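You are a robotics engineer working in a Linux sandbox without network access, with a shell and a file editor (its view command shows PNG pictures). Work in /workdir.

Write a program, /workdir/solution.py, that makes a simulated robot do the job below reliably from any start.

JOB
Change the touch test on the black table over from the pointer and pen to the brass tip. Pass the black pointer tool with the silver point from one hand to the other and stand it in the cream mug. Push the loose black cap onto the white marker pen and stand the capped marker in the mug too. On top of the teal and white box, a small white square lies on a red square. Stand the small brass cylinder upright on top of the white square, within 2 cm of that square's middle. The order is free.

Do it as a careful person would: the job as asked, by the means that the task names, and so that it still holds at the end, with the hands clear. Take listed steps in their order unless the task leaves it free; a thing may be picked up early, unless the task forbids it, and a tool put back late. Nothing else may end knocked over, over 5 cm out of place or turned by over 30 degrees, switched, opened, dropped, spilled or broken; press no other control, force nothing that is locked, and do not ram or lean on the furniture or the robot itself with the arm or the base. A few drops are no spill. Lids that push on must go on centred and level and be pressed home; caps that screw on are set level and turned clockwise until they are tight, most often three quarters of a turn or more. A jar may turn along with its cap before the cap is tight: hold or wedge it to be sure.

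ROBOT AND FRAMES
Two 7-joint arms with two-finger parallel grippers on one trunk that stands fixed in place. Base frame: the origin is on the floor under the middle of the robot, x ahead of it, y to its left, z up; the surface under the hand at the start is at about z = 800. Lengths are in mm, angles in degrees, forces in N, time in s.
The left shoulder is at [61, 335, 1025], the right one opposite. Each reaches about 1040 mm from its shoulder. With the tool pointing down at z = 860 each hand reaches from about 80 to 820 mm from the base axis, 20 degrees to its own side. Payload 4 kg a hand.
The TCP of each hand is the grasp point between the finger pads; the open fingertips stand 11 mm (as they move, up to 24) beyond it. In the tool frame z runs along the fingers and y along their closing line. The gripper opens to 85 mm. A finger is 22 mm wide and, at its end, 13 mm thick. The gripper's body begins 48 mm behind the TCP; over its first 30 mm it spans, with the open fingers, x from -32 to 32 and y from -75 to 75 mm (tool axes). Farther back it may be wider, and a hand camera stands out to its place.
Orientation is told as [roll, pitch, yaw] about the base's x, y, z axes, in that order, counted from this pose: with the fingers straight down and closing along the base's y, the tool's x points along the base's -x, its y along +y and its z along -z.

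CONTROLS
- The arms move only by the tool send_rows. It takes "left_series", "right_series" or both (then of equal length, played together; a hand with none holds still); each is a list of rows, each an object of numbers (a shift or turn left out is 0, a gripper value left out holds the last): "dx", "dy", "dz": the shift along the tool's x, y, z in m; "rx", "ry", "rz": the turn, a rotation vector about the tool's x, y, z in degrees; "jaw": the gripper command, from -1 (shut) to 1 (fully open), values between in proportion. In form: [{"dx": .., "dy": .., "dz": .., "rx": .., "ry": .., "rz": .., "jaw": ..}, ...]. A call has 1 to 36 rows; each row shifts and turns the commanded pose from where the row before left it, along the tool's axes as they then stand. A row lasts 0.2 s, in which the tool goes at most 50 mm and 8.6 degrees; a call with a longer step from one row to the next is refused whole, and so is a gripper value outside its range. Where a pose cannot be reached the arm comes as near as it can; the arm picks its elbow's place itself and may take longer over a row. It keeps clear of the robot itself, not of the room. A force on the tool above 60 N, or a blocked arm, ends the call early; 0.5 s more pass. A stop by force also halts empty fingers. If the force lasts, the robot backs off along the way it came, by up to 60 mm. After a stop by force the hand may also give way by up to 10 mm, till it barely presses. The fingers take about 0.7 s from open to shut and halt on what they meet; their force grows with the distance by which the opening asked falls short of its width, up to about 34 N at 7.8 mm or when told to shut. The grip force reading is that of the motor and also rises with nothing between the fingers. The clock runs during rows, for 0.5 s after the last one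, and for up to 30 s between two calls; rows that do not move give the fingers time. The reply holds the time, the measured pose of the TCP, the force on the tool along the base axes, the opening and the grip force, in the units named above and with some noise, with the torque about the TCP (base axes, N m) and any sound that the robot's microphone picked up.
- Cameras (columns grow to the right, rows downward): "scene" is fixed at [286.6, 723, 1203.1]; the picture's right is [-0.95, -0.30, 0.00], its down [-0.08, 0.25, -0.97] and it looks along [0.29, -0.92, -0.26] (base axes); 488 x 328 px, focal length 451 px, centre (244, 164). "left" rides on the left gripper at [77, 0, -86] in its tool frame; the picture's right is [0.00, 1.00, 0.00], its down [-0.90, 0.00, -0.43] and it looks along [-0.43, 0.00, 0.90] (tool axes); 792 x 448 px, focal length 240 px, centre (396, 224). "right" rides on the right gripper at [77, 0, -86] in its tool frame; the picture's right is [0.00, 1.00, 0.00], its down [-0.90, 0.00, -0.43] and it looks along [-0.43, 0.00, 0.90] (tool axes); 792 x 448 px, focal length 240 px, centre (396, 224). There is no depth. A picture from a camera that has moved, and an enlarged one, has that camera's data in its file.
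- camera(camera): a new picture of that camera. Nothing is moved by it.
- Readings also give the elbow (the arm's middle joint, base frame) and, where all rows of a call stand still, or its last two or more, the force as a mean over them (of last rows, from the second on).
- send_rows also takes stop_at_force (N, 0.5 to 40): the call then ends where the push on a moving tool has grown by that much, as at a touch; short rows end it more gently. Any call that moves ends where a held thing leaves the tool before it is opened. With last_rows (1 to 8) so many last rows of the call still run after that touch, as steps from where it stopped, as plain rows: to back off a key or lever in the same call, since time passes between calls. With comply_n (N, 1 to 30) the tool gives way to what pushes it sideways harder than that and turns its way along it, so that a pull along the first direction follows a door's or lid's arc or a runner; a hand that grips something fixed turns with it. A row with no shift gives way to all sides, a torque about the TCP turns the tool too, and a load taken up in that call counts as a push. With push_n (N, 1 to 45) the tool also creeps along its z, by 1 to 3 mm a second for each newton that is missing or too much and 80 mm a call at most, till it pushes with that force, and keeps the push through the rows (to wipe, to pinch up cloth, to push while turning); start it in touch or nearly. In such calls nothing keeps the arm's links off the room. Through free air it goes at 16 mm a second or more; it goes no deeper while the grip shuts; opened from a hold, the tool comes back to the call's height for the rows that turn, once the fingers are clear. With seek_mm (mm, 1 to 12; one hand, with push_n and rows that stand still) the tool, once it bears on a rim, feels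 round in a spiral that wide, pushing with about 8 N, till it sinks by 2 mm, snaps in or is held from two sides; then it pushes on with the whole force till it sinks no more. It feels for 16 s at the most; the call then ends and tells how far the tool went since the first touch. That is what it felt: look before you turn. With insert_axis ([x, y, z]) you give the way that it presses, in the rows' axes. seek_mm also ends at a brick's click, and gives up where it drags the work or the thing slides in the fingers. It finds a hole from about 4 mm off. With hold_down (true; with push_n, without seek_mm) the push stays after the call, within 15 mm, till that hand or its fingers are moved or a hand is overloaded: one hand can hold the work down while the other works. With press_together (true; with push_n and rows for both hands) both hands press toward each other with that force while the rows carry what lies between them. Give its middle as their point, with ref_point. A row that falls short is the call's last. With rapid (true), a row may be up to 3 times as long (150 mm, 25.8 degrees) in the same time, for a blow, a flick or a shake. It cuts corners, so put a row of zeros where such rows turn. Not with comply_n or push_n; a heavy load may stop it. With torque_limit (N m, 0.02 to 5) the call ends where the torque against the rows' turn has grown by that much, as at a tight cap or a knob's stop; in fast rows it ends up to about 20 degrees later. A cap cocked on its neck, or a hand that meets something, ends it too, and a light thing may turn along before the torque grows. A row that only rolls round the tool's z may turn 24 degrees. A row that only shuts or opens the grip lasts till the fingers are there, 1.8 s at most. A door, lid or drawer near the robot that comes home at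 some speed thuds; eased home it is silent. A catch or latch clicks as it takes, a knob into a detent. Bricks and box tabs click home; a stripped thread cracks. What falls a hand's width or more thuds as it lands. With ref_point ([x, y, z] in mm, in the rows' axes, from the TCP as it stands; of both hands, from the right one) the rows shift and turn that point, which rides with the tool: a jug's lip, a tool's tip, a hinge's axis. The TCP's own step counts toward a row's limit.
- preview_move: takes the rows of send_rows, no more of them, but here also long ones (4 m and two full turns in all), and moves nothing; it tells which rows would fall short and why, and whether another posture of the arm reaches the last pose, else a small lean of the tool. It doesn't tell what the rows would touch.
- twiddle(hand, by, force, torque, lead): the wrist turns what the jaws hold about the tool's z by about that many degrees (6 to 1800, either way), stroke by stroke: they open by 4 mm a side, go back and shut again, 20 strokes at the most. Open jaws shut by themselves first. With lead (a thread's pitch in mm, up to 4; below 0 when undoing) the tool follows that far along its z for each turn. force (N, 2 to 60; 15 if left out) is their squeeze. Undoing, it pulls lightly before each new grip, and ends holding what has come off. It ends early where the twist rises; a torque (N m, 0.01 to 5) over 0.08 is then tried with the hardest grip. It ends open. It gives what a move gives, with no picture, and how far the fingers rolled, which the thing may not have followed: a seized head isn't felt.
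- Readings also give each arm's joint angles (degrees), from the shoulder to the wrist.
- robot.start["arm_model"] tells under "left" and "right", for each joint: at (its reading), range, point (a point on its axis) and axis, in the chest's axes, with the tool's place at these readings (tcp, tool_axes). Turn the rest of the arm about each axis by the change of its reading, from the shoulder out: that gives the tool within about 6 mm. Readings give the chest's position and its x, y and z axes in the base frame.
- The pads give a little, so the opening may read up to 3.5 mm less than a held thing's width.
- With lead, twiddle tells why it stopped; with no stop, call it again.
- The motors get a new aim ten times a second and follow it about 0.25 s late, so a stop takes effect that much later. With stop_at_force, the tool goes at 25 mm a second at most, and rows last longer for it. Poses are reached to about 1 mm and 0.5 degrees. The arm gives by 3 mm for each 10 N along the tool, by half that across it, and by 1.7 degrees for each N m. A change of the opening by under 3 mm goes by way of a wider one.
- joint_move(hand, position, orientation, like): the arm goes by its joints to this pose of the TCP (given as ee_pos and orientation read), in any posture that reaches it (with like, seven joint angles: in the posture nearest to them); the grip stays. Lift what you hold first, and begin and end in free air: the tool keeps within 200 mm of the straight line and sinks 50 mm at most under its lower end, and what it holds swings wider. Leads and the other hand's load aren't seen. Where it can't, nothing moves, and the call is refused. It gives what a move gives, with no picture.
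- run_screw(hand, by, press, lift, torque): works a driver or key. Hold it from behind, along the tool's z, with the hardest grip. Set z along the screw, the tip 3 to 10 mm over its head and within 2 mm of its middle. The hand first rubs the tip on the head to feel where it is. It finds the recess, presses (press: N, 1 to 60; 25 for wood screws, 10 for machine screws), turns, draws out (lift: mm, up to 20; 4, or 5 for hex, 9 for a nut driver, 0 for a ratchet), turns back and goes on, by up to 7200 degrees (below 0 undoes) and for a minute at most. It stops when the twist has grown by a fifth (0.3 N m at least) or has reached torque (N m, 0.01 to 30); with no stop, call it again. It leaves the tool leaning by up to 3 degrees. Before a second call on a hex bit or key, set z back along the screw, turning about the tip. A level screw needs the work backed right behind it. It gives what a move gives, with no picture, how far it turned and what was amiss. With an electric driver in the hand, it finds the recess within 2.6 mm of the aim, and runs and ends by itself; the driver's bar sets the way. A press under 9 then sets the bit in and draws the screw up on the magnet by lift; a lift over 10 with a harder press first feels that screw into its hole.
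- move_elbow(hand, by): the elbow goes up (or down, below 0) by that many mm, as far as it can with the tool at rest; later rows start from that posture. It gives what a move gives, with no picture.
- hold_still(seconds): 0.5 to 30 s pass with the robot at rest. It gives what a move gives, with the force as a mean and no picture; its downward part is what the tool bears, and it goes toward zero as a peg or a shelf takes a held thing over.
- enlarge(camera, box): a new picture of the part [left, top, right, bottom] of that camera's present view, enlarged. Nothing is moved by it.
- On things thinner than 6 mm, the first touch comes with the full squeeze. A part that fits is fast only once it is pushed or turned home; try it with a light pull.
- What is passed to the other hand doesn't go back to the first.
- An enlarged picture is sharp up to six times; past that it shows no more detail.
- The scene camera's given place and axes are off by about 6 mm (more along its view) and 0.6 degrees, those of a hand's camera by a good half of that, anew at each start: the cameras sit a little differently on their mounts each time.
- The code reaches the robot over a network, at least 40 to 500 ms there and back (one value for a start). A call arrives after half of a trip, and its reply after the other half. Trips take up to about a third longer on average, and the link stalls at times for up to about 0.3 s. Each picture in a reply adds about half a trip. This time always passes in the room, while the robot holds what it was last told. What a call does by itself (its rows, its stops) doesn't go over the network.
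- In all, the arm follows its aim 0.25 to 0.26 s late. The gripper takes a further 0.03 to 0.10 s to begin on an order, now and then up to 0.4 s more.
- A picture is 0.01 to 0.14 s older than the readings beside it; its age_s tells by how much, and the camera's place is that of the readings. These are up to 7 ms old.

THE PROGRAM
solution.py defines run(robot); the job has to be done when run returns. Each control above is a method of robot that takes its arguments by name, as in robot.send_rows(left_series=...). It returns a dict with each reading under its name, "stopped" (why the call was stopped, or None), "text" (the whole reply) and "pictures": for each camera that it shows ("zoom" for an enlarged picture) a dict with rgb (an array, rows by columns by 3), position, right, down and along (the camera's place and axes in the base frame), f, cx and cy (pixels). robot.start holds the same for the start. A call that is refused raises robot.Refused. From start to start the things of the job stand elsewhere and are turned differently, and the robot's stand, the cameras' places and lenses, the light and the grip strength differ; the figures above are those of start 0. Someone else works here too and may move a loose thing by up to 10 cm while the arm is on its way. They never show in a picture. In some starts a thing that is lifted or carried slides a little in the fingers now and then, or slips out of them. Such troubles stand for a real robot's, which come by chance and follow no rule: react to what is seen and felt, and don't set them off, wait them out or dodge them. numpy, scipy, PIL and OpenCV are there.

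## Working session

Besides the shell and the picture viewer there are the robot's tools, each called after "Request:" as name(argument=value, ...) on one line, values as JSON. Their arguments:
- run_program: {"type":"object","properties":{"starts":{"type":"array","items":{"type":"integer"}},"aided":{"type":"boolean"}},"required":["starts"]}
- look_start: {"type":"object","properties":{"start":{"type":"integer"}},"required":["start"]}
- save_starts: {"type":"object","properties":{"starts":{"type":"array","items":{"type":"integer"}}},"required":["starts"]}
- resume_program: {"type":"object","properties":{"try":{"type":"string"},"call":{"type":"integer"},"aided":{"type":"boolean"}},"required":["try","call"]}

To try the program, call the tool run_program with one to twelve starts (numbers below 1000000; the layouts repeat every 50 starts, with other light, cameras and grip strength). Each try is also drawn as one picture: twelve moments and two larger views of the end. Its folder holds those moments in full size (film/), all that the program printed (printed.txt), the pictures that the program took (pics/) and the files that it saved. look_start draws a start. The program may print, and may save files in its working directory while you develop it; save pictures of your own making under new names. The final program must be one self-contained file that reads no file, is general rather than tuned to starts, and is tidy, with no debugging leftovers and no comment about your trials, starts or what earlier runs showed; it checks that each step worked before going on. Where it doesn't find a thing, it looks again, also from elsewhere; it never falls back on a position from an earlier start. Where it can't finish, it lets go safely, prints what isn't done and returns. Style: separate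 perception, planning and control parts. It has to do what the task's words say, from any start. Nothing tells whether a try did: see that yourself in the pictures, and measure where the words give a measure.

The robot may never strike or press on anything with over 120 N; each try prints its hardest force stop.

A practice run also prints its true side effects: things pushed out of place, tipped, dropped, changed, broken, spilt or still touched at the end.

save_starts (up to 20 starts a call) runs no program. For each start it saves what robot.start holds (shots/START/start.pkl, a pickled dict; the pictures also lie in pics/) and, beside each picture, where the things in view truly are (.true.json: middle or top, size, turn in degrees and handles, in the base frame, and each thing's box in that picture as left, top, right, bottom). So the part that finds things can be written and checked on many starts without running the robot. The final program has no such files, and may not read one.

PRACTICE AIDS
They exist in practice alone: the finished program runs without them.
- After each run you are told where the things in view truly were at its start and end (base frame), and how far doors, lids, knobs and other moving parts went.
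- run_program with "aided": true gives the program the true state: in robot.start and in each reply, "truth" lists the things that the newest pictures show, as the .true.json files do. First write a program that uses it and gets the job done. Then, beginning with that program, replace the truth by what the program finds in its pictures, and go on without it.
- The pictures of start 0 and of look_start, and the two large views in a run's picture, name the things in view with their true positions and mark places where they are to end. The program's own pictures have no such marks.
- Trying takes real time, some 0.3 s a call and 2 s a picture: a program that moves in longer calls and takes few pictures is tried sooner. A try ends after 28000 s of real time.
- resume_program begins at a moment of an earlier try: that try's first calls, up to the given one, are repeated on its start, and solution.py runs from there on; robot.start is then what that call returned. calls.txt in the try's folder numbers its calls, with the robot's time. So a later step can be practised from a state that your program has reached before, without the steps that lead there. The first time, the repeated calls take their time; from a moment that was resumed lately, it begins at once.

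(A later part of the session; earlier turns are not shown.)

```bash
cd /workdir; cat parts/20_view.py parts/22_shapes.py
```

```text
# ======================================================================================
# Perception
# ======================================================================================

class View:
    """One picture with its camera, and where the hands were when it was taken."""

    def __init__(self, picture, hand, hands):
        self.rgb = np.ascontiguousarray(picture["rgb"], np.uint8)
        self.f, self.cx, self.cy = picture["f"], picture["cx"], picture["cy"]
        axes = np.column_stack([picture["right"], picture["down"], picture["along"]])
        self.given = make_pose(picture["position"], Rotation.from_matrix(axes).as_matrix())
        self.hand, self.hands = hand, hands
        self._edges = {}
        self.correct(np.eye(4))

    def correct(self, mount_error):
        self.pose = self.given @ mount_error
        self.eye = self.pose[:3, 3]
        self._depth = None

    def project(self, points):
        """Pixel indices of points; those behind the camera land far outside the picture."""
        p = (points - self.eye) @ self.pose[:3, :3]
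        depth = np.maximum(p[..., 2:], 1e-2)
        return (self.f * p[..., :2] / depth + (self.cx - 0.5, self.cy - 0.5)).astype(np.float32)

    def on_level(self, pixels, z):
        """Where the rays through these pixels meet the height z."""
        flat = (np.asarray(pixels, float) + 0.5 - (self.cx, self.cy)) / self.f
        rays = np.concatenate([flat, np.ones_like(flat[..., :1])], -1) @ self.pose[:3, :3].T
        return self.eye + rays * (z - self.eye[2]) / rays[..., 2:]

    def pixel_size(self, point):
        return max(self.depth_of(point), 1.0) / self.f

    def edges(self, level, sharp):
        """The edge field at a scale that is halved this many times; thin lines survive in it."""
        if (level, sharp) not in self._edges:
            if level > 1:
                field = 1.4 * cv2.pyrDown(self.edges(level - 1, sharp))
            else:
                field = edge_field(cv2.pyrDown(self.rgb) if level else self.rgb, sharp)
            self._edges[level, sharp] = field
        return self._edges[level, sharp]

    def depth_of(self, points):
        return (points - self.eye) @ self.pose[:3, 2]

    def shows(self, points):
        """Whether points lie in the picture, neither hidden by a hand nor seen close against one."""
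        if self._depth is None:
            self._depth = np.full(self.rgb.shape[:2], 1e4, np.float32)
            parts = [apply(tool, box_corners(low - 0.8, high + 0.8))
                     for tool, opening in self.hands.values() for low, high in hand_boxes(opening)]
            for corners in sorted(parts, key=lambda part: -self.depth_of(part).mean()):
                depths = self.depth_of(corners)
                if np.sum(depths > 5) >= 3:
                    pixels = self.project(corners[depths > 5]).round().astype(np.int32)
                    cv2.fillConvexPoly(self._depth, cv2.convexHull(pixels), float(depths.mean()))
            self._depth[[0, 1, -2, -1]] = self._depth[:, [0, 1, -2, -1]] = 0
        return sample(self._depth, self.project(points), cv2.INTER_NEAREST) > np.abs(self.depth_of(points)) + 25


def sample(image, pixels, method=cv2.INTER_LINEAR):
    """Interpolated image values at pixel indices of any shape; zero outside."""
    flat = pixels.reshape(-1, 2)
    rows = np.concatenate([flat, np.zeros((-len(flat) % 256, 2), np.float32)]).reshape(-1, 256, 2)
    values = cv2.remap(image, rows, None, method)
    return values.reshape((-1,) + image.shape[2:])[:len(flat)].reshape(pixels.shape[:-1] + image.shape[2:])


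def level_grid(area, z, step):
    """Points of a level map over area = (x0, x1, y0, y1); rows go along x, columns along y."""
    x, y = np.meshgrid(np.arange(area[0], area[1], step), np.arange(area[2], area[3], step), indexing="ij")
    return np.stack([x, y, np.full(x.shape, z)], -1)


def blur(image, sigma):
    return cv2.GaussianBlur(image, (0, 0), sigma)


# --- calibration of the hand cameras on the table's mottling ---------------------------

def table_pattern(view, points):
    """The table's mottling as a level map, and where that map is valid."""
    pixels = view.project(points)
    grey = np.log(sample(view.rgb, pixels).astype(np.float32).mean(-1) + 10)
    valid = view.shows(points) & (grey < np.log(170))
    valid &= (view.eye[2] - points[..., 2]) > 0.55 * np.linalg.norm(points - view.eye, axis=-1)
    valid = cv2.erode(valid.astype(np.uint8), np.ones((5, 5), np.uint8))
    return np.clip(blur(grey, 1.0) - blur(grey, 4.0), -0.08, 0.08), valid


def window(image, i, j, half):
    return image[i - half:i + half + 1, j - half:j + half + 1]


def match_patches(first, second, reach, half=15):
    """Map indices of patches in the first pattern and of the same patches in the second."""
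    (a, a_valid), (b, b_valid) = first, second
    both = cv2.erode(a_valid & b_valid, np.ones((2 * half + 1, 2 * half + 1), np.uint8))
    b_norms = np.sqrt(np.abs(cv2.boxFilter(b * b, -1, (2 * half + 1, 2 * half + 1), normalize=False)))
    edge = half + reach
    matches = []
    for i in range(edge, a.shape[0] - edge, half + 5):
        for j in range(edge, a.shape[1] - edge, half + 5):
            if not both[i, j]:
                continue
            patch = window(a, i, j, half)
            likeness = (signal.fftconvolve(window(b, i, j, edge), patch[::-1, ::-1], "valid")
                        / (window(b_norms, i, j, reach) * np.linalg.norm(patch) + 1e-9))
            u, v = np.unravel_index(likeness.argmax(), likeness.shape)
            if likeness[u, v] > 0.65 and 0 < min(u, v) and max(u, v) < 2 * reach:
                du, dv = [(c[0] - c[2]) / (2 * (c[0] - 2 * c[1] + c[2]) - 1e-9)
                          for c in (likeness[u - 1:u + 2, v], likeness[u, v - 1:v + 2])]
                matches.append((i, j, i + u + du - reach, j + v + dv - reach))
    return np.array(matches).reshape(-1, 4)


def calibrate(views, area=(200, 950, -550, 350), step=1.5):
    """Mount errors of both hand cameras that make all views agree on the table's pattern."""
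    points = level_grid(area, TABLE_Z, step)
    errors = np.zeros(12)

    def mounts(values):
        return {hand: make_pose(v[:3], rotation(v[3:])) for hand, v in zip(HANDS, values.reshape(2, 6))}

    def set_mounts(values):
        poses = mounts(values)
        for view in views:
            view.correct(poses[view.hand])

    def pixels_of(view, indices):
        return view.project(points[0, 0] + step * np.pad(indices, ((0, 0), (0, 1))))

    def disagreement(values):
        set_mounts(values)
        gaps = [(a.on_level(pa, TABLE_Z) - b.on_level(pb, TABLE_Z))[:, :2].ravel() for a, pa, b, pb in pairs]
        return np.concatenate(gaps + [values / np.tile([20, 20, 20, 2, 2, 2], 2)])

    for reach in (12, 4):
        set_mounts(errors)
        patterns = [table_pattern(view, points) for view in views]
        pairs = []
        for (a, first), (b, second) in itertools.combinations(zip(views, patterns), 2):
            found = match_patches(first, second, reach)
            if len(found) >= 5:
                pairs.append((a, pixels_of(a, found[:, :2]), b, pixels_of(b, found[:, 2:])))
        errors = least_squares(disagreement, errors, loss="cauchy", f_scale=reach / 10, max_nfev=30).x
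    set_mounts(errors)
    return mounts(errors)


# --- what the things look like ---------------------------------------------------------

def ring(z, radius, facing, weight=1.0, count=16):
    """Outline samples (point, tangent, two face normals, weight) of a rim about the z axis."""
    radial = heading(np.arange(count) * 360.0 / count)
    return [(radius * n + z * Z, np.cross(Z, n), n, facing * Z, weight) for n in radial]


def face_ring(z, radius, facing, weight=1.0, count=16):
    """Outline samples of a circle that lies in an end face and shows only from that end."""
    return [(point, tangent, face, face, weight) for point, tangent, _, face, _ in ring(z, radius, facing, count=count)]


def edge(start, end, normals, count, weight=1.0):
    """Outline samples of the straight edge between two faces."""
    start, end = np.array(start, float), np.array(end, float)
    return [(start + (end - start) * (k + 0.5) / count, unit(end - start), *normals, weight) for k in range(count)]


def lid(half_x, half_y, count):
    """Outline samples of a rectangular top face at z = 0."""
    corners = [(half_x, half_y, 0), (-half_x, half_y, 0), (-half_x, -half_y, 0), (half_x, -half_y, 0)]
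    return [s for a, b in zip(corners, corners[1:] + corners[:1]) for s in edge(a, b, (Z, Z), count)]


def slab(half, top, bottom, weight):
    """Outline samples of a square slab, whose far edges show only from well above."""
    samples = []
    for out in heading(np.arange(0, 360, 90)):
        across = np.cross(Z, out)
        start, end = half * (out - across), half * (out + across)
        samples += edge(start + top * Z, end + top * Z, (out + Z, out + Z), 6, weight)
        samples += edge(start + bottom * Z, end + bottom * Z, (out, out), 6, weight)
        samples += edge(end + top * Z, end + bottom * Z, (out, across), 2, weight * (top - bottom) / half)
    return samples


def flanks(z0, r0, z1, r1, count, weight=1.0):
    """Samples (z, radius, slope, side, weight) of the two flanks of a cylinder or cone."""
    return [(z0 + (z1 - z0) * t, r0 + (r1 - r0) * t, (r1 - r0) / (z1 - z0), side, weight)
            for t in (np.arange(count) + 0.5) / count for side in (-1, 1)]


def on_axis(tint, *distances):
    return [(tint, (0, 0, z)) for z in distances]


def pointer_body():
    """Edges of the pointer's chamfered body and of the screws in its face."""
    section = np.array([(11, 8.5, 0), (7.5, 12, 0), (-7.5, 12, 0), (-11, 8.5, 0),
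                        (-11, -8.5, 0), (-7.5, -12, 0), (7.5, -12, 0), (11, -8.5, 0)], float)
    normals = unit(np.cross(np.roll(section, -1, 0) - section, Z))
    samples = [(point, tangent, -Z, -Z, weight) for point, tangent, _, _, weight in lid(7.5, 8.5, 3)]
    for k, corner in enumerate(section):
        following, normal = section[(k + 1) % 8], normals[k]
        samples += edge(corner + 3.5 * Z, corner + 66.5 * Z, (normals[k - 1], normal), 6, 0.7)
        samples += edge(corner + 3.5 * Z, following + 3.5 * Z, (normal - Z, normal), 2, 0.7)
        samples += edge(corner + 66.5 * Z, following + 66.5 * Z, (normal + Z, normal), 2, 0.5)
    face = turn(Y, 90)[:3, :3]
    for z in (14.5, 49.5):
        samples += [(face @ p + (11, 0, z), face @ t, X, X, w) for p, t, _, _, w in ring(0, 3.4, 1, 0.7, 6)]
    return samples


def ramp(value, zero, one):
    return np.clip((value - zero) / (one - zero), 0.0, 1.0)


TINTS = {
    "dark": lambda r, g, b: ramp(g, 190, 130) * ramp((r - b) / (r + b + 40), 0.25, 0.15),
    "white": lambda r, g, b: ramp(np.minimum(g, b + 40), 90, 150),
    "steel": lambda r, g, b: ramp(np.minimum(g, b + 20), 60, 120),
    "brass": lambda r, g, b: np.maximum(ramp((np.minimum(r, 1.2 * g) - b) / (r + b + 30), 0.08, 0.22),
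                                        0.7 * ramp(np.minimum(r, g), 190, 220)),
    "red": lambda r, g, b: ramp(r - np.maximum(g, b), 8, 30),
}


class Shape:
    """A thing's outline and colours in its own frame; z runs from its back end to its front end."""

    def __init__(self, name, length, radius, edges, limbs=(), tints=(), rests=(), solids=None):
        self.name, self.length, self.radius, self.rests = name, length, radius, rests
        self.points, self.tangents, self.normal_a, self.normal_b, self.weights = map(np.array, zip(*edges))
        self.limbs = np.array(limbs, float).reshape(-1, 5)
        self.tints = {name: np.array([p for t, p in tints if t == name], float) for name in sorted({t for t, _ in tints})}
        self.solids = solids or [(0.0, length, radius)]
        self.reversal = make_pose(length * Z) @ turn(X, 180)

    def middle(self, pose):
        return along(pose, self.length / 2)

    def part(self, z0, z1):
        """The same shape with only the outline between two stations."""
        part, kept = copy.copy(self), (z0 <= self.points[:, 2]) & (self.points[:, 2] <= z1)
        for name in ("points", "tangents", "normal_a", "normal_b", "weights"):
            setattr(part, name, getattr(self, name)[kept])
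        part.limbs = self.limbs[(z0 <= self.limbs[:, 0]) & (self.limbs[:, 0] <= z1)]
        return part

    def outline(self, eyes):
        """Points, tangents and weights of the outline as seen from each eye (own frame)."""
        n = len(eyes)
        seen = [eyes @ normal.T > np.sum(normal * self.points, -1) for normal in (self.normal_a, self.normal_b)]
        z, radius, slope, side, weight = self.limbs.T
        cosine = (radius + slope * (eyes[:, 2:] - z)) / (np.hypot(eyes[:, :1], eyes[:, 1:2]) + 1e-6)
        radial = heading(bearing(eyes)[:, None] + side * np.degrees(np.arccos(np.clip(cosine, -1, 1))))
        points = np.concatenate([np.tile(self.points, (n, 1, 1)), radial * radius[:, None] + z[:, None] * Z], 1)
        tangents = np.concatenate([np.tile(self.tangents, (n, 1, 1)), radial * slope[:, None] + Z], 1)
        weights = np.concatenate([(seen[0] | seen[1]) * self.weights, (np.abs(cosine) < 1) * weight], 1)
        return points, tangents, weights


@dataclass
class Rest:
    """A way to rest: the pose over the origin of the support, and how its look repeats with yaw."""
    pose: np.ndarray
    level: float
    period: float


def lying(length, radius, period=360):
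    return Rest(make_pose((-length / 2, 0, radius), turn(Y, 90)[:3, :3] @ turn(Z, 180)[:3, :3]), radius, period)


def standing(length):
    return Rest(make_pose((0, 0, length), WORKING_AXES), length, 0)


def flat(height, period):
    return Rest(make_pose((0, 0, height)), height, period)


MUG_BORE, MUG_DEPTH = 35.5, 87.0
BARREL_END = 100.0
BARREL_EDGES = ring(0, 5.5, -1, 0.5) + ring(12.5, 8.3, 0) + ring(BARREL_END, 8.3, 0)
BARREL_LIMBS = flanks(4, 7.8, 12, 7.8, 2) + flanks(13, 8.5, 99, 8.5, 10)
BARREL_TINTS = on_axis("white", 22, 28, 34, 56, 78, 84, 90) + on_axis("dark", 3, 110)

POINTER = Shape("pointer", 118.0, 12.0, pointer_body() + ring(78.5, 7.5, 0, 0.5, 12),
                flanks(70, 8, 78, 8, 2) + flanks(80, 4, 99.5, 4, 4, 1.5) + flanks(99.5, 4, 118, 0.9, 4, 1.5),
                on_axis("dark", 4, 26, 32, 38, 60) + on_axis("steel", 76, 88, 94, 100, 106),
                [lying(118, 11)], [(0, 70, 12.5), (70, 79, 8), (79, 118, 4)])
MARKER = Shape("marker", 129.0, 8.5, BARREL_EDGES + ring(122, 3, 1, 0.5, 8) + face_ring(BARREL_END, 6.3, 1, 0.5),
               BARREL_LIMBS + flanks(102, 6.3, 115.5, 6.3, 4, 1.5) + flanks(115.5, 6.3, 122, 3, 2, 1.5)
               + flanks(122, 1.7, 129, 0.8, 2), BARREL_TINTS, [lying(129, 8.5)], [(0, 100, 8.5), (100, 129, 6)])
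CAPPED = Shape("capped marker", 142.0, 9.0, BARREL_EDGES + ring(142, 9, 1),
               BARREL_LIMBS + flanks(102, 9.1, 141, 9.1, 7, 1.5), BARREL_TINTS + on_axis("dark", 106, 120, 130, 138),
               [lying(142, 8.8)])
CAP = Shape("cap", 42.0, 9.1, ring(0, 9.0, -1, 1.0, 24) + ring(42, 9.1, 1, 0.7, 24) + face_ring(42, 6.3, 1, 0.7),
            flanks(1, 9.1, 42, 9.1, 12, 1.5), on_axis("dark", 2, 14, 28, 40), [standing(42), lying(42, 9.1, 180)])
BRASS = Shape("brass cylinder", 40.0, 12.5, ring(0, 12.3, -1, 1.0, 24) + ring(40, 12.3, 1, 0.7, 24),
              flanks(1, 12.5, 39, 12.5, 6), on_axis("brass", 1, 8, 16, 24, 32), [standing(40), lying(40, 12.5, 180)])
MUG = Shape("mug", 95.0, 39.5, ring(0, 39.5, -1, 1.0, 36) + ring(0, 35.7, -1, 0.5, 36), flanks(5, 39.5, 85, 39, 6),
            [("white", 37.5 * n) for n in heading(np.arange(0, 360, 30))], [standing(95)])
BOX = Shape("box", 0.0, 200.0, lid(111, 165, 16),
            tints=[("white", (x, y, 0)) for x in (-100, 0, 100) for y in (-150, -75, 75, 150)], rests=[flat(80, 180)])
WHITE_SQUARE = Shape("white square", 0.0, 28.0, slab(12.4, 0, -5, 0.6) + slab(19.8, -5, -17, 1.0),  # on the red one
                     tints=[("red", (x, y, -5)) for x in (-16.5, -8, 8, 16.5) for y in (-16.5, -8, 8, 16.5)
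                            if max(abs(x), abs(y)) > 8], rests=[flat(17, 90)])
```

```bash
cd /workdir; cat parts/40_control.py; sed -n 1,260p parts/50_skills.py
```

```text
# ======================================================================================
# Control
# ======================================================================================

class Trouble(Exception):
    """A step did not go as planned."""


class NoWay(Trouble):
    """None of the plans for a step can be carried out."""


class Knock(Exception):
    """A hand ran into something."""


def rows_along(poses):
    steps = inverse(poses[:-1]) @ poses[1:]
    values = np.hstack([steps[:, :3, 3] / 1000, Rotation.from_matrix(steps[:, :3, :3]).as_rotvec(degrees=True)])
    return [dict(zip(("dx", "dy", "dz", "rx", "ry", "rz"), row)) for row in values.tolist()]


def jaw_for(opening):
    return float(np.clip(2 * opening / FULL_OPENING - 1, -1, 1))


class Arms:
    """The two arms: their latest readings and the poses that they were last told to go to."""

    MOST_ROWS = 36
    LOSS_LAG = 4    # rows that pass before the loss of a load stops a hand
    STILL = {"dx": 0.0}

    def __init__(self, robot):
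        self.robot, self.reply = robot, robot.start
        self.aims = {hand: self.tool(hand) for hand in HANDS}
        self.just_passed = dict(self.aims)
        self.sounds, self.knocks = "", 0

    def tool(self, hand):
        turned = Rotation.from_euler("xyz", self.reply[f"{hand}_orientation"], degrees=True).as_matrix()
        return make_pose(self.reply[f"{hand}_ee_pos"], turned @ READING_AXES)

    def opening(self, hand):
        return float(self.reply[f"{hand}_gripper_width"])

    def force(self, hand):
        return np.array(self.reply.get(f"{hand}_mean force", self.reply[f"{hand}_ft_force"]), float)

    def elbow(self, hand):
        return np.array(self.reply[f"{hand}_elbow"], float)

    def send(self, paths, opening=None, pause=1, **options):
        """Take one or both hands through poses and pause for some rows; returns why they stopped early, or None."""
        paths = {hand: np.array([self.aims[hand], *path]) for hand, path in paths.items()}
        series = {hand: rows_along(path) for hand, path in paths.items()}
        if opening is not None:
            for rows in series.values():
                rows[0]["jaw"] = jaw_for(opening)
        length = max(map(len, series.values())) + pause
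        for start in range(0, length, self.MOST_ROWS):
            part = {f"{hand}_series": (rows + [self.STILL] * length)[:length][start:start + self.MOST_ROWS]
                    for hand, rows in series.items()}
            self.reply = self.robot.send_rows(**part, **options)
            self.sounds += "".join(line for line in self.reply["text"].splitlines() if line.startswith("heard"))
            if self.reply["stopped"]:
                break
        stopped = self.reply["stopped"]
        for hand, path in paths.items():
            misses = distance_between(path, self.tool(hand))
            self.aims[hand] = path[-1] if misses[-1] < 15 and not stopped else self.tool(hand)
            self.just_passed[hand] = path[max(np.argmin(misses) - (self.LOSS_LAG if stopped else 1), 0)]
        if "passed its limit" in str(stopped):
            self.knocks += 1
            raise Knock(stopped)
        return stopped

    def path(self, hand, waypoints, step=35.0):
        return glide(hand, [self.aims[hand], *waypoints], step)[1:]

    def can_follow(self, hand, waypoints):
        poses = glide(hand, [self.aims[hand], *waypoints], 60.0, 15.0)
        poses = poses[np.unique(np.linspace(0, len(poses) - 1, self.MOST_ROWS + 1).round().astype(int))]
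        try:
            return "fall short" not in self.robot.preview_move(**{f"{hand}_series": rows_along(poses)})["text"]
        except self.robot.Refused:
            return False

    def move(self, hand, waypoints, opening=None, step=15.0):
        stopped = self.send({hand: self.path(hand, waypoints, step)}, opening)
        if stopped or distance_between(self.tool(hand), waypoints[-1]) > 25:
            raise Trouble(f"the {hand} hand did not get through: {stopped or 'it fell short'}")

    def settle(self, hand, goal):
        """Take out what is left between the hand and its goal."""
        for _ in range(2):
            if distance_between(self.tool(hand), goal, lever=40.0) > 1.5:
                self.aims[hand] = self.tool(hand)
                self.move(hand, [goal])

    def feel(self, hand, goal, force, gently=0.0):
        """Go slowly and straight to a goal, most slowly for the last mm; returns whether something was met."""
        way = goal[:3, 3] - self.aims[hand][:3, 3]
        almost = shifted(goal, -unit(way) * min(gently, np.linalg.norm(way)))
        path = [*self.path(hand, [almost], 5.0), *glide(hand, [almost, goal], 1.6)[1:]]
        return bool(self.send({hand: path}, stop_at_force=force))

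    def nudge(self, hand, by):
        self.send({hand: [shifted(self.aims[hand], by)]}, pause=3)

    def set_opening(self, hand, opening):
        self.send({hand: [self.aims[hand]]}, opening)

    def unwind(self, hand):
        """Bring an arm whose shoulder is much twisted into a plain elbow-up posture; its hand must be in free air."""
        angles, reply = self.reply[f"{hand}_joint angles"], self.reply
        if abs(angles[2]) > 40:
            swivel = -SIDE[hand] * bearing(along(self.tool(hand), -WRIST_TO_TCP) - SHOULDER[hand])
            like = [float(swivel), 15, 0, angles[3], 0, angles[5], angles[6]]
            with contextlib.suppress(self.robot.Refused):
                self.reply = self.robot.joint_move(hand=hand, position=reply[f"{hand}_ee_pos"],
                                                   orientation=reply[f"{hand}_orientation"], like=like)
            self.aims[hand] = self.tool(hand)

    def wait(self):
        self.reply = self.robot.hold_still(seconds=0.8)


class Eyes:
    """The two hand cameras."""

    def __init__(self, arms):
        self.arms = arms
        self.mount_errors = {hand: np.eye(4) for hand in HANDS}
        self.latest = {}

    def view(self, hand, picture):
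        view = View(picture, hand, {h: (self.arms.tool(h), self.arms.opening(h)) for h in HANDS})
        view.correct(self.mount_errors[hand])
        return view

    def wide(self, hand):
        self.latest[hand] = self.view(hand, self.arms.robot.camera(camera=hand)["pictures"][hand])
        return self.latest[hand]

    def is_current(self, view):
        """Whether this is a wide view from where its camera still is."""
        return view is self.latest.get(view.hand) and distance_between(view.hands[view.hand][0], self.arms.tool(view.hand)) < 1

    def close(self, wide, points, margin=15.0):
        """An enlarged view round these points, as a list that is empty if the wide view does not hold them."""
        size = np.array(wide.rgb.shape[1::-1])
        pixels = wide.project(points)
        pixels = pixels[np.all((pixels > 0) & (pixels < size), -1)]
        if len(pixels) < 0.4 * len(points):
            return []
        needed = np.ptp(pixels, axis=0) + 2 * margin / wide.pixel_size(points.mean(0))
        extent = size * np.clip(np.max(needed / size), 1 / 5, 1)
        corner = np.clip((pixels.min(0) + pixels.max(0) - extent) / 2, 0, size - extent)
        box = np.concatenate([corner, corner + extent]).round().astype(int).tolist()
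        return [self.view(wide.hand, self.arms.robot.enlarge(camera=wide.hand, box=box)["pictures"]["zoom"])]


# --- skills: moving about, keeping track of things, picking, putting and meeting ------

WORK_AREA = (280, 1020, -480, 300)
ANYWHERE = (0, 1500, -1000, 1000)
BOX_AREA = (500, 900, 50, 450)
SURVEY = [{"left": tool_pose((400, 170, 1040), 0, 0, -90), "right": tool_pose((400, -200, 1040), 0, 0, 90)},
          {"left": tool_pose((420, 110, 1020), 20, -20, 0), "right": tool_pose((420, -220, 1020), 20, 10, 0)},
          {"left": tool_pose((600, 40, 1020), 35, -25, -10), "right": tool_pose((620, -230, 1020), 35, 10, 0)}]
LEAST_SCORE = {POINTER: 0.28, MARKER: 0.28, CAPPED: 0.28, CAP: 0.30, BRASS: 0.32, MUG: 0.36,
               BOX: 0.45, WHITE_SQUARE: 0.34}
EXPECTED_BONUS = DOUBT = 0.08
LEAST_HELD_SCORE = 0.19
GIVE = 0.7    # mm that a hand steps aside for each newton that pushes it sideways
LOOSE_THINGS = (MUG, MARKER, CAPPED, POINTER, BRASS, CAP)


def outline_points(shape, pose):
    return np.vstack([apply(pose, shape.points), along(pose, shape.length)])


def spots_over(area, counts):
    """Middles of the cells into which an area of the table is cut."""
    x, y = grid(*[np.linspace(low, high, 2 * count + 1)[1::2] for low, high, count in zip(area[::2], area[1::2], counts)])
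    return np.column_stack([x, y, np.full(len(x), TABLE_Z)])


class Skills:
    """Steps that join perception, planning and control; each raises Trouble if it does not work."""

    def __init__(self, robot):
        self.arms = Arms(robot)
        self.eyes = Eyes(self.arms)
        self.scene = Scene()
        self.placed = set()
        self.first_hand = {}
        self.failed_picks = []

    # Moving about

    def body(self, hand, opening=None):
        return hand_spheres(max(self.arms.opening(hand), opening or 0.0), self.scene.loads.get(hand))

    def arm_solids(self, hand, tool=None):
        """An arm as an obstacle, where it is or with its hand at tool."""
        tool, elbow = (self.arms.tool(hand), self.arms.elbow(hand)) if tool is None else (tool, None)
        return arm_solids(hand, tool, self.arms.opening(hand), self.scene.loads.get(hand), elbow)

    def ways(self, hand, goal, others, opening):
        return routes(hand, self.arms.tool(hand), goal, self.body(hand, opening), self.scene.solids() + others)

    def route(self, hand, goal, others, onward=(), opening=None):
        """Waypoints that lead past the other solids to a goal from which the hand can go onward, or None."""
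        ways = self.ways(hand, goal, others, opening)
        return next((way[1:] for way in ways[:3] if self.arms.can_follow(hand, [*way[1:], *onward])), None)

    def follow(self, hand, waypoints, opening=None):
        loaded = hand in self.scene.loads
        self.arms.move(hand, waypoints, None if loaded else opening, step=20.0 if loaded else 45.0)
        self.check_holds()

    def travel(self, hand, goal, onward=(), opening=None):
        """Take a hand to a goal; returns whether there was a way."""
        waypoints = self.route(hand, goal, self.arm_solids(OTHER[hand]), onward, opening)
        if waypoints:
            self.follow(hand, waypoints, opening)
        return bool(waypoints)

    def go_home(self, hand, homes=(HOME,)):
        """Take a hand to the first of these waiting places to which there is a way."""
        for rise in (0, 60, 120, 0, 60):
            for goal in (shifted(home[hand], rise * Z) for home in homes):
                if distance_between(self.arms.tool(hand), goal) < 30 or self.travel(hand, goal):
                    return
            if self.arms.tool(hand)[2, 3] < ASIDE[hand][2, 3]:
                self.arms.feel(hand, backed_off(self.arms.tool(hand), 35), 10.0)
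        raise Trouble(f"the {hand} hand finds no way back")

    def room_for(self, plan, tool):
        """The gap between a hand at work on a plan and the other arm with its hand at tool."""
        body, other = self.body(plan.hand, plan.opening), self.arm_solids(OTHER[plan.hand], tool)
        return clearance(np.array([plan.hover, plan.tool]), body, other, plan.hand, 100.0).min()

    def homes(self, hand):
        """Where a hand may wait, with the room that it is to leave there; a load stays low and far from the edges."""
        return [(WAITING, 40)] * (hand in self.scene.loads) + [(HOME, 70), (ASIDE, 10)]

    def make_way(self, plan):
        other = OTHER[plan.hand]
        self.go_home(other, [home for home, room in self.homes(other) if self.room_for(plan, home[other]) > room] or [ASIDE])

    def first_that(self, works, plans, most=8, shunned=()):
        """The first plan for which works is true; plans much like one that has failed are passed over."""
        failed = []
        for plan in plans:
            if all(other.hand != plan.hand or distance_between(other.tool, plan.tool) > 25 for other in [*shunned, *failed]):
                if works(plan):
                    return plan
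                failed.append(plan)
                if len(failed) == most:
                    break
        raise NoWay("no way was found to get there")

    def approach(self, plan):
        """Take a hand to a plan's hover, with the other hand out of its way; returns whether there was a way."""
        hand, other = plan.hand, OTHER[plan.hand]
        opening = None if hand in self.scene.loads else plan.opening
        if self.room_for(plan, self.arms.tool(other)) > 25 and self.travel(hand, plan.hover, [plan.tool], opening):
            return True
        for home, room in self.homes(other):
            if (distance_between(self.arms.tool(other), home[other]) > 30 and self.room_for(plan, home[other]) > room
                    and self.ways(hand, plan.hover, self.arm_solids(other, home[other]), opening)):
                self.go_home(other, [home])
                return self.travel(hand, plan.hover, [plan.tool], opening)
        return False

    def regroup(self):
        """Take both arms aside and into their plain postures."""
        for hand in HANDS:
            self.go_home(hand, [ASIDE])
            self.arms.unwind(hand)

    def back_off(self, hand, distance=60.0):
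        self.arms.move(hand, [backed_off(self.arms.tool(hand), distance)], step=20.0)

    def note_losses(self):
        """Forget loads that are no longer between the fingers; returns their shapes."""
        lost = []
        for hand, load in list(self.scene.loads.items()):
            if self.arms.opening(hand) < 2 * load.shape.radius - 5.5 or "left the tool" in str(self.arms.reply.get("stopped")):
                self.arms.wait()
            if self.arms.opening(hand) < 3:
                del self.scene.loads[hand]
                pose = self.arms.just_passed[hand] @ load.grip
                self.scene.last_seen[load.shape] = shifted(pose, (TABLE_Z - load.shape.middle(pose)[2]) * Z)
                lost.append(load.shape)
                self.arms.set_opening(hand, 10.0)
        return lost

    def check_holds(self):
        for shape in self.note_losses():
            raise Trouble(f"the {shape.name} slipped out of the fingers")

    def grips(self, hand, shape):
        return -4.5 < self.arms.opening(hand) - 2 * shape.radius < 4

    # Keeping track of things

    def survey(self):
        """Views of the whole table, with which the cameras are calibrated."""
        views = [self.eyes.view(hand, self.arms.robot.start["pictures"][hand]) for hand in HANDS]
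        for poses in SURVEY:
            if self.arms.send({hand: self.arms.path(hand, [poses[hand]], 45.0) for hand in HANDS}):
                break
            views += [self.eyes.wide(hand) for hand in HANDS]
            for hand in HANDS if poses is SURVEY[0] else ():
                self.arms.unwind(hand)
        self.eyes.mount_errors = calibrate(views)
        return views

    def is_explained(self, shape, fit, views):
        """Whether something else that is known accounts for a find."""
        middle = shape.middle(fit[0])
        for other, pose in self.scene.poses.items():
            if shape is MUG and other in LOOSE_THINGS:
                continue
            if other is not shape and any(solid.distance(middle) < 0 for solid in self.scene.solids_of(other)):
                if other in self.placed or other not in LOOSE_THINGS:
                    return True
                if fit_resting(other, pose, views, 3.0, 1.0)[1] - LEAST_SCORE[other] > fit[1] - LEAST_SCORE[shape] - 0.1:
                    return True
        return False

    def candidates(self, shape, views, area):
        """Fits (pose, score) of a thing on whatever it may rest on."""
        poses = self.scene.poses
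        if shape is BOX:
            return [(pose @ turn(Z, 180 * (pose[0, 0] < 0)), score) for pose, score in search(BOX, views, area, count=3)]
        if shape is WHITE_SQUARE:
            return search(shape, views, area, poses[BOX][2, 3], 3)
        found = search(shape, views, self.scene.on_table(area))
        for support, reach in ((BOX, (-98, 98, -152, 152)), (WHITE_SQUARE, (-15, 15, -15, 15))):
            if shape in self.scene.last_seen and support in poses:
                found += search(shape, views, np.repeat(poses[support][:2, 3], 2) + reach, poses[support][2, 3], 2)
        found = sorted((fit for fit in found if fit[1] > LEAST_SCORE[shape] - DOUBT), key=lambda fit: -fit[1])
        return list(itertools.islice((fit for fit in found if not self.is_explained(shape, fit, views)), 3))

    def second_look(self, shape, fit, views):
        """A doubtful find, judged anew with an enlargement if a camera is still in place."""
        pose, score = fit
        wides = [view for view in views_of(shape, pose, views) if self.eyes.is_current(view)]
        if score > LEAST_SCORE[shape] + 2 * DOUBT or not wides:
            return fit
        return fit_resting(shape, pose, views + self.eyes.close(wides[0], outline_points(shape, pose)), reach=3.0)

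    def recognise(self, shape, views, area, doubt=0.0):
        """Look for a resting thing where it was and within an area; returns whether it was found."""
        scene = self.scene
        pose, score, before = None, 0.0, scene.poses.get(shape, scene.last_seen.get(shape))
        if shape in scene.poses:
            pose, score = fit_resting(shape, before, views)
            pose, score = pose if score > LEAST_SCORE[shape] else before, score + EXPECTED_BONUS
        for fit in self.candidates(shape, views, area):
            if fit[1] > score:
                pose, score = best_fit([(pose, score), self.second_look(shape, fit, views)])
        if score < LEAST_SCORE[shape] + doubt:
            return False
        moved = shape not in scene.poses or distance_between(pose, before) > 10
        if pose is not before:
            pose = fit_resting(shape, pose, views, reach=1.5, finest=0.3)[0]
        scene.poses[shape] = way_round(shape, pose, before) if shape in (BRASS, CAP) else pose
        scene.last_seen.pop(shape, None)
        if shape is MUG and moved:
            scene.handle = handle_bearing(scene.poses[MUG], views)
            for inside in self.placed & {POINTER, CAPPED}:
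                scene.poses[inside] = shifted(scene.poses[inside], (pose - before)[:3, 3])
        return True

    def look(self, hand, shape, pose):
        wide = self.eyes.wide(hand)
        return [wide] + self.eyes.close(wide, outline_points(shape, pose))

    def watch(self, hand, point, keep_from=(), **wishes):
        """Take a hand to where its camera sees a point."""
        screens = self.scene.solids() + list(keep_from)
        solids = screens + self.arm_solids(OTHER[hand])
        opening = None if hand in self.scene.loads else FULL_OPENING
        plans = look_plans(hand, self.arms.tool(hand), point, self.body(hand, opening), solids,
                           screens if keep_from else solids, **wishes)
        self.first_that(lambda plan: self.travel(hand, plan.tool, opening=opening), plans)

    def peer_at(self, point, **wishes):
        """Have the best placed hand look at a point, with the other one out of the way; returns that hand."""
        hand = min(HANDS, key=lambda h: np.linalg.norm(point - SHOULDER[h]) + 400 * (h in self.scene.loads))
        other = OTHER[hand]
        far_off = [home for home, _ in self.homes(other) if np.linalg.norm((home[other][:3, 3] - point)[:2]) > 200]
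        self.go_home(other, far_off or [ASIDE])
        self.watch(hand, point, **wishes)
        return hand

    def find(self, shape):
        """Look for a thing whose place is not known: round where it was last, then all over the table."""
        if shape in self.scene.poses:
            return
        area, counts = (BOX_AREA, (1, 2)) if shape in (BOX, WHITE_SQUARE) else (self.scene.on_table(ANYWHERE), (3, 4))
        spots = spots_over(area, counts)
        first = shape.middle(self.scene.last_seen[shape]) if shape in self.scene.last_seen else spots.mean(0)
        ring_round = [first + 110 * heading(angle) for angle in (0, 120, 240)]
        views = []
        for spot in [first, first, *ring_round, *sorted(spots, key=lambda spot: np.linalg.norm(spot - first))]:
            spot = np.append(np.clip(spot[:2], area[::2], area[1::2]), spot[2])
            try:
                hand = self.peer_at(spot + 20 * Z, used=[view.eye for view in views[-1:]], slant=20)
            except Trouble:
                self.check_holds()
                continue
            views.append(self.eyes.wide(hand))
            if self.recognise(shape, views[-1:], around(spot, 200)):
                return
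        raise Trouble(f"the {shape.name} was not found")
```

```bash
cd /workdir; sed -n 260,562p parts/50_skills.py
```

```text
    def confirm(self, shape, views):
        """Make sure that a thing is about where it was, and note its exact place."""
        reach = 40 if shape is WHITE_SQUARE else 120
        if not self.recognise(shape, views, around(shape.middle(self.scene.poses[shape]), reach)):
            self.scene.forget(shape)
            raise Trouble(f"the {shape.name} is no longer where it was")

    def inspect(self, hand, shape):
        """Confirm a thing from where a hand is, and look for its neighbours if they are not in their known places."""
        poses = self.scene.poses
        views = self.look(hand, shape, poses[shape])
        self.confirm(shape, views)
        for other in LOOSE_THINGS:
            if other is not shape and other in poses and other not in self.placed:
                middle = other.middle(poses[other])
                near = np.linalg.norm(middle - shape.middle(poses[shape])) < 170 + other.radius + other.length / 2
                if near and fit_resting(other, poses[other], views, 3.0, 1.0)[1] + EXPECTED_BONUS < LEAST_SCORE[other]:
                    self.recognise(other, views, around(middle, 120), DOUBT)

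    def measure_grip(self, hand, wides):
        """Measure how a thing sits in a hand, from enlargements of both cameras' views; returns whether it was seen."""
        load = self.scene.loads[hand]
        points = outline_points(load.shape, self.arms.tool(hand) @ load.grip)
        views = [view for wide in wides for view in self.eyes.close(wide, points)]
        grip, score = fit_held(load.shape, load.grip, views, hand) if views else (load.grip, 0.0)
        if score > LEAST_HELD_SCORE:
            load.grip = grip
        return score > LEAST_HELD_SCORE

    # Picking and putting

    def approach_alone(self, plan):
        self.set_aside(plan.hand)
        self.make_way(plan)
        return self.approach(plan)

    def hover_over(self, shape, planner, shunned):
        """Take an empty hand to a plan's hover and look; returns the plan and its tool pose as the look corrects it."""
        for _ in range(4):
            self.find(shape)
            plan, expected = self.first_that(self.approach_alone, planner(), shunned=shunned), dict(self.scene.poses)
            self.inspect(plan.hand, shape)
            if all(distance_between(self.scene.poses[thing], pose) < 12 for thing, pose in expected.items()):
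                return plan, self.scene.poses[shape] @ inverse(expected[shape]) @ plan.tool
        raise Trouble(f"things round the {shape.name} do not stay in one place")

    def shove(self, shape, hands):
        """Push a thing that cannot be grasped where it is a little way along the table."""
        self.find(shape)
        self.inspect(self.peer_at(shape.middle(self.scene.poses[shape]), slant=30), shape)
        plan = self.first_that(self.approach_alone, cheapest_first(shove_plans(self.scene, hand, shape) for hand in hands))
        hand = plan.hand
        self.arms.settle(hand, plan.hover)
        if not self.arms.feel(hand, plan.tool, 4.0):
            self.first_hand.setdefault(shape, hand)
            self.arms.feel(hand, shifted(plan.tool, plan.stroke), 6.0)
        eased = shifted(self.arms.tool(hand), -0.1 * plan.stroke)
        self.scene.forget(shape)
        self.arms.move(hand, [eased, shifted(eased, 70 * Z)])

    def pick(self, shape, planner):
        """Pick a thing up by the first of planner()'s plans that can be carried out; returns the hand."""
        shunned, self.failed_picks = self.failed_picks, []
        plan, goal = self.hover_over(shape, planner, shunned)
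        hand = plan.hand
        self.arms.move(hand, [backed_off(goal, 45)])
        self.arms.settle(hand, backed_off(goal, 45))
        if self.arms.feel(hand, goal, 5.0) and distance_between(self.arms.tool(hand), goal) > 4:
            self.failed_picks = [*shunned, plan]
            self.back_off(hand)
            raise Trouble(f"the hand met something on its way to the {shape.name}")
        self.arms.settle(hand, goal)
        self.close_on(shape, plan)
        self.arms.move(hand, [shifted(goal, 10 * Z), backed_off(shifted(goal, 10 * Z), 40)])
        self.check_holds()
        return hand

    def close_on(self, shape, plan):
        """Shut the fingers on a resting thing, and feel and see whether they hold it as planned."""
        hand, poses = plan.hand, self.scene.poses
        self.arms.set_opening(hand, 0.0)
        self.first_hand.setdefault(shape, hand)
        held, slide = self.arms.tool(hand) @ plan.grip, 0.0
        if shape.length > 100:
            slide = slide_along(shape, held, self.eyes.wide(hand), LEAST_SCORE[shape])
        if not self.grips(hand, shape) or abs(slide) > 14:
            poses[shape] = held @ make_pose(slide * Z)
            self.arms.set_opening(hand, plan.opening)
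            self.back_off(hand)
            raise Trouble(f"the fingers did not close properly on the {shape.name}")
        del poses[shape]
        self.scene.loads[hand] = Load(shape, plan.grip @ make_pose(slide * Z))

    def lower(self, plan):
        """Lower a load until it touches; returns how far above its planned place it stopped."""
        self.arms.settle(plan.hand, plan.hover)
        self.arms.feel(plan.hand, shifted(plan.tool, -12 * Z), 3.0, gently=20.0)
        self.check_holds()
        return self.arms.tool(plan.hand)[2, 3] - plan.tool[2, 3]

    def let_go(self, plan):
        """Open the fingers a little and draw them back; the thing is taken to stay as it was held."""
        hand = plan.hand
        load = self.scene.loads.pop(hand)
        self.scene.poses[load.shape] = self.arms.tool(hand) @ load.grip
        self.arms.set_opening(hand, plan.opening)
        self.back_off(hand)

    def lay_down(self, hand, taker, choices):
        """Lay a held thing on a free part of the table, where the taker can pick it up in one of the chosen ways."""
        load = self.scene.loads[hand]
        goals, costs = table_goals(self.scene, taker, load, choices)
        plan = self.first_that(self.approach, put_plans(self.scene, hand, self.arms.tool(hand), load, goals, costs, 35))
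        self.lower(plan)
        self.let_go(plan)
        middle = load.shape.middle(self.scene.poses[load.shape])
        self.scene.forget(load.shape)
        self.recognise(load.shape, [self.eyes.wide(hand)], around(middle, 80))

    def set_aside(self, hand):
        if hand in self.scene.loads:
            self.lay_down(hand, hand, ANYHOW[self.scene.loads[hand].shape])

    def ways_to_take(self, shape, hands, wanted, helpers=()):
        """Plans to pick a thing up as wanted, or in any way in order to lay it down for a new grasp."""
        def plans(takers, choices, extra=0.0):
            for hand in takers:
                frames, costs = choices(hand)
                costs = costs + REGRASP_COST * (hand in self.scene.loads)
                yield pick_plans(self.scene, hand, self.arms.tool(hand), shape, (frames, costs + extra))

        direct = cheapest_first(plans(hands, wanted))
        dear = []
        for plan in direct:
            if plan.cost > REGRASP_COST + 0.5:
                dear = [plan]
                break
            yield plan
        yield from cheapest_first([dear, direct, *plans([*hands, *helpers], lambda _: ANYHOW[shape], REGRASP_COST)])

    def take(self, shape, hands, wanted, usable, helpers=()):
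        """Have one of these hands hold a thing in a usable way, laying it down for a new grasp if need be.

        wanted(hand) gives the grasps that suit what comes next; helpers may fetch what is out of reach.
        """
        for _ in range(5):
            try:
                hand = self.scene.holder(shape) or self.pick(shape, lambda: self.ways_to_take(shape, hands, wanted, helpers))
            except NoWay:
                self.shove(shape, [*hands, *helpers])
                continue
            if hand in hands and usable(hand, self.scene.loads[hand]):
                return hand
            hands = [min(hands, key=lambda taker: (wanted(taker)[1].min() + 0.5 * (taker != hand), taker != hand))]
            self.lay_down(hand, hands[0], wanted(hands[0]))
        raise Trouble(f"no usable grasp of the {shape.name} was found")

    def bring_over(self, hand, target, planner):
        """Carry a load to its hover over a target and have the other hand check both; returns the plan."""
        watcher, load = OTHER[hand], self.scene.loads[hand]
        self.find(target)
        plan, watched_at = self.first_that(self.approach, planner()), None
        for _ in range(4):
            if watched_at is None or distance_between(self.arms.tool(watcher), watched_at) > 10:
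                busy = [solid for tool in (plan.hover, plan.tool) for solid in arm_solids(hand, tool, plan.opening)]
                self.watch(watcher, load.shape.middle(plan.hover @ load.grip), busy, facing=plan.tool[:3, 1])
                watched_at = self.arms.tool(watcher)
            wides = [self.eyes.wide(h) for h in HANDS]
            self.measure_grip(hand, wides)
            points = outline_points(target, self.scene.poses[target])
            closes = [view for wide in wides for view in self.eyes.close(wide, points, 120.0)]
            self.confirm(target, [self.eyes.latest[watcher], *closes])
            before = self.arms.tool(hand)
            plan = self.first_that(self.approach, planner())
            if distance_between(plan.hover, before) < 30:
                return plan
        raise Trouble(f"the hand does not come to rest over the {target.name}")

    # Working with both hands

    def meet(self, plans):
        """Bring both hands to their hovers; returns the plan of the hand that is to come closer."""
        def approach_both(plan):
            holder, partner, load = plan.hand, plan.partner, self.scene.loads[plan.hand]
            in_the_way = self.room_for(plan, self.arms.tool(partner.hand)) < 10
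            if in_the_way and not self.travel(partner.hand, backed_off(partner.hover, 60)):
                self.make_way(plan)
            first = self.route(holder, plan.tool, self.arm_solids(partner.hand), [plan.tool @ make_pose(-70 * Z)])
            waiting = arm_solids(holder, plan.tool, self.arms.opening(holder), load)
            if not (first and self.route(partner.hand, partner.hover, waiting, [partner.tool], partner.opening)):
                return False
            self.follow(holder, first)
            return self.travel(partner.hand, partner.hover, [partner.tool], partner.opening)

        return self.first_that(approach_both, plans).partner

    def held_pose(self, hand):
        return self.arms.tool(hand) @ self.scene.loads[hand].grip

    def hand_on(self, giver, load):
        """Open the giver's fingers, draw them back and make sure that the other hand has the load."""
        del self.scene.loads[giver]
        self.scene.loads[OTHER[giver]] = load
        self.arms.set_opening(giver, 2 * load.shape.radius + 18)
        self.arms.move(giver, [self.arms.tool(giver) @ make_pose(-70 * Z)])
        self.check_holds()

    def take_over_pointer(self, giver):
        """Close the other hand on the held pointer; returns its load."""
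        receiver = OTHER[giver]
        plan = self.meet(handover_plans(self.scene, giver, self.scene.loads[giver]))
        expected = plan.tool @ plan.grip
        self.measure_grip(giver, [self.eyes.wide(hand) for hand in HANDS])
        change = self.held_pose(giver) @ inverse(expected)
        hover, goal = change @ plan.hover, change @ plan.tool
        holding = hand_solids(self.arms.tool(giver), self.arms.opening(giver))
        if clearance(np.array([hover, goal]), hand_spheres(plan.opening), holding).min() < 0:
            raise Trouble("the pointer has slid too far to be taken as planned")
        self.arms.move(receiver, [hover])
        self.arms.settle(receiver, hover)
        if not self.arms.feel(receiver, goal, 4.0):
            self.arms.settle(receiver, goal)
            self.arms.set_opening(receiver, 0.0)
        if not (self.grips(giver, POINTER) and self.grips(receiver, POINTER)):
            self.arms.set_opening(receiver, plan.opening)
            self.arms.move(receiver, [hover])
            raise Trouble(f"the {receiver} hand did not get hold of the pointer")
        return Load(POINTER, inverse(self.arms.tool(receiver)) @ self.held_pose(giver))

    def aim_cap(self, marker_hand):
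        """Line the cap up in front of the nib; returns the cap hand's pose with the cap home."""
        cap_hand, loads, arms = OTHER[marker_hand], self.scene.loads, self.arms
        for _ in range(4):
            before = arms.tool(cap_hand)
            arms.feel(cap_hand, shifted(before, -PEEK_DEPTH * self.held_pose(marker_hand)[:3, 2]), 4.0)
            self.check_holds()
            wides = [self.eyes.wide(hand) for hand in HANDS]
            measured = [self.measure_grip(hand, wides) for hand in HANDS]
            marker = self.held_pose(marker_hand)
            seats = marker @ seated(np.arange(0, 360, 0.5)) @ inverse(loads[cap_hand].grip)
            seat = seats[np.argmin(distance_between(seats, before, lever=1000.0))]
            peek, hover = shifted(seat, peek_shift(seat, marker[:3, 2])), shifted(seat, CAP_STANDOFF * marker[:3, 2])
            holding = hand_solids(arms.tool(marker_hand), arms.opening(marker_hand))
            fitting = clearance(np.array([peek, hover, seat]), hand_spheres(2 * CAP.radius), holding).min() > 0
            steady = distance_between(peek, before) < 15
            if not (fitting and all(measured) and loads[cap_hand].is_firm()):
                arms.move(cap_hand, [before])
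                raise Trouble("marker or cap has slid too far in the fingers")
            arms.move(cap_hand, [before, peek, hover] if steady else [before, peek])
            self.check_holds()
            if steady:
                arms.settle(cap_hand, hover)
                return seat
        raise Trouble("the cap could not be lined up with the marker")

    def press_cap(self, marker_hand):
        """Push the cap home, giving way sideways, and try it with a light pull; returns whether it is fast."""
        cap_hand, arms = OTHER[marker_hand], self.arms
        seat, axis = self.aim_cap(marker_hand), self.held_pose(marker_hand)[:3, 2]
        arms.nudge(cap_hand, np.zeros(3))
        unloaded, home = arms.force(cap_hand) - arms.force(marker_hand), seat - arms.tool(marker_hand)

        def reaction():
            return (arms.force(cap_hand) - arms.force(marker_hand) - unloaded) / 2

        def gap():
            return (arms.tool(cap_hand) - arms.tool(marker_hand) - home)[:3, 3] @ axis

        def advance(distance):
            sideways = reaction() - (reaction() @ axis) * axis
            arms.nudge(cap_hand, GIVE * sideways - distance * axis)
            self.check_holds()

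        arms.sounds = ""
        arms.feel(cap_hand, shifted(seat, 3 * axis), 6.0)
        fast = False
        if gap() < 25:
            for _ in range(26):
                if reaction() @ axis > 30 or gap() < -12 or "snap" in arms.sounds:
                    break
                advance(3.0)
            trial = 3.0 if "snap" in arms.sounds else 8.0
            for _ in range(14):
                advance(-max(0.6 * reaction() @ axis, 2.0))
                fast = reaction() @ axis < -trial
                if fast:
                    break
        if fast:
            advance(3.0)
        else:
            hover = shifted(arms.tool(cap_hand), (CAP_STANDOFF - gap()) * axis)
            arms.move(cap_hand, [hover, shifted(seat, peek_shift(seat, axis))], step=10.0)
        return fast

    def put_cap_on(self, marker_hand):
        """Bring the hands together and cap the marker; returns the cap hand's load."""
        cap_hand, loads = OTHER[marker_hand], self.scene.loads
        self.meet(capping_plans(self.scene, marker_hand, loads[marker_hand], loads[cap_hand]))
        if not (self.press_cap(marker_hand) or self.press_cap(marker_hand)):
            self.set_aside(cap_hand)
            raise Trouble("the cap did not go on")
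        return Load(CAPPED, loads[cap_hand].grip @ inverse(seated(0.0)))
```

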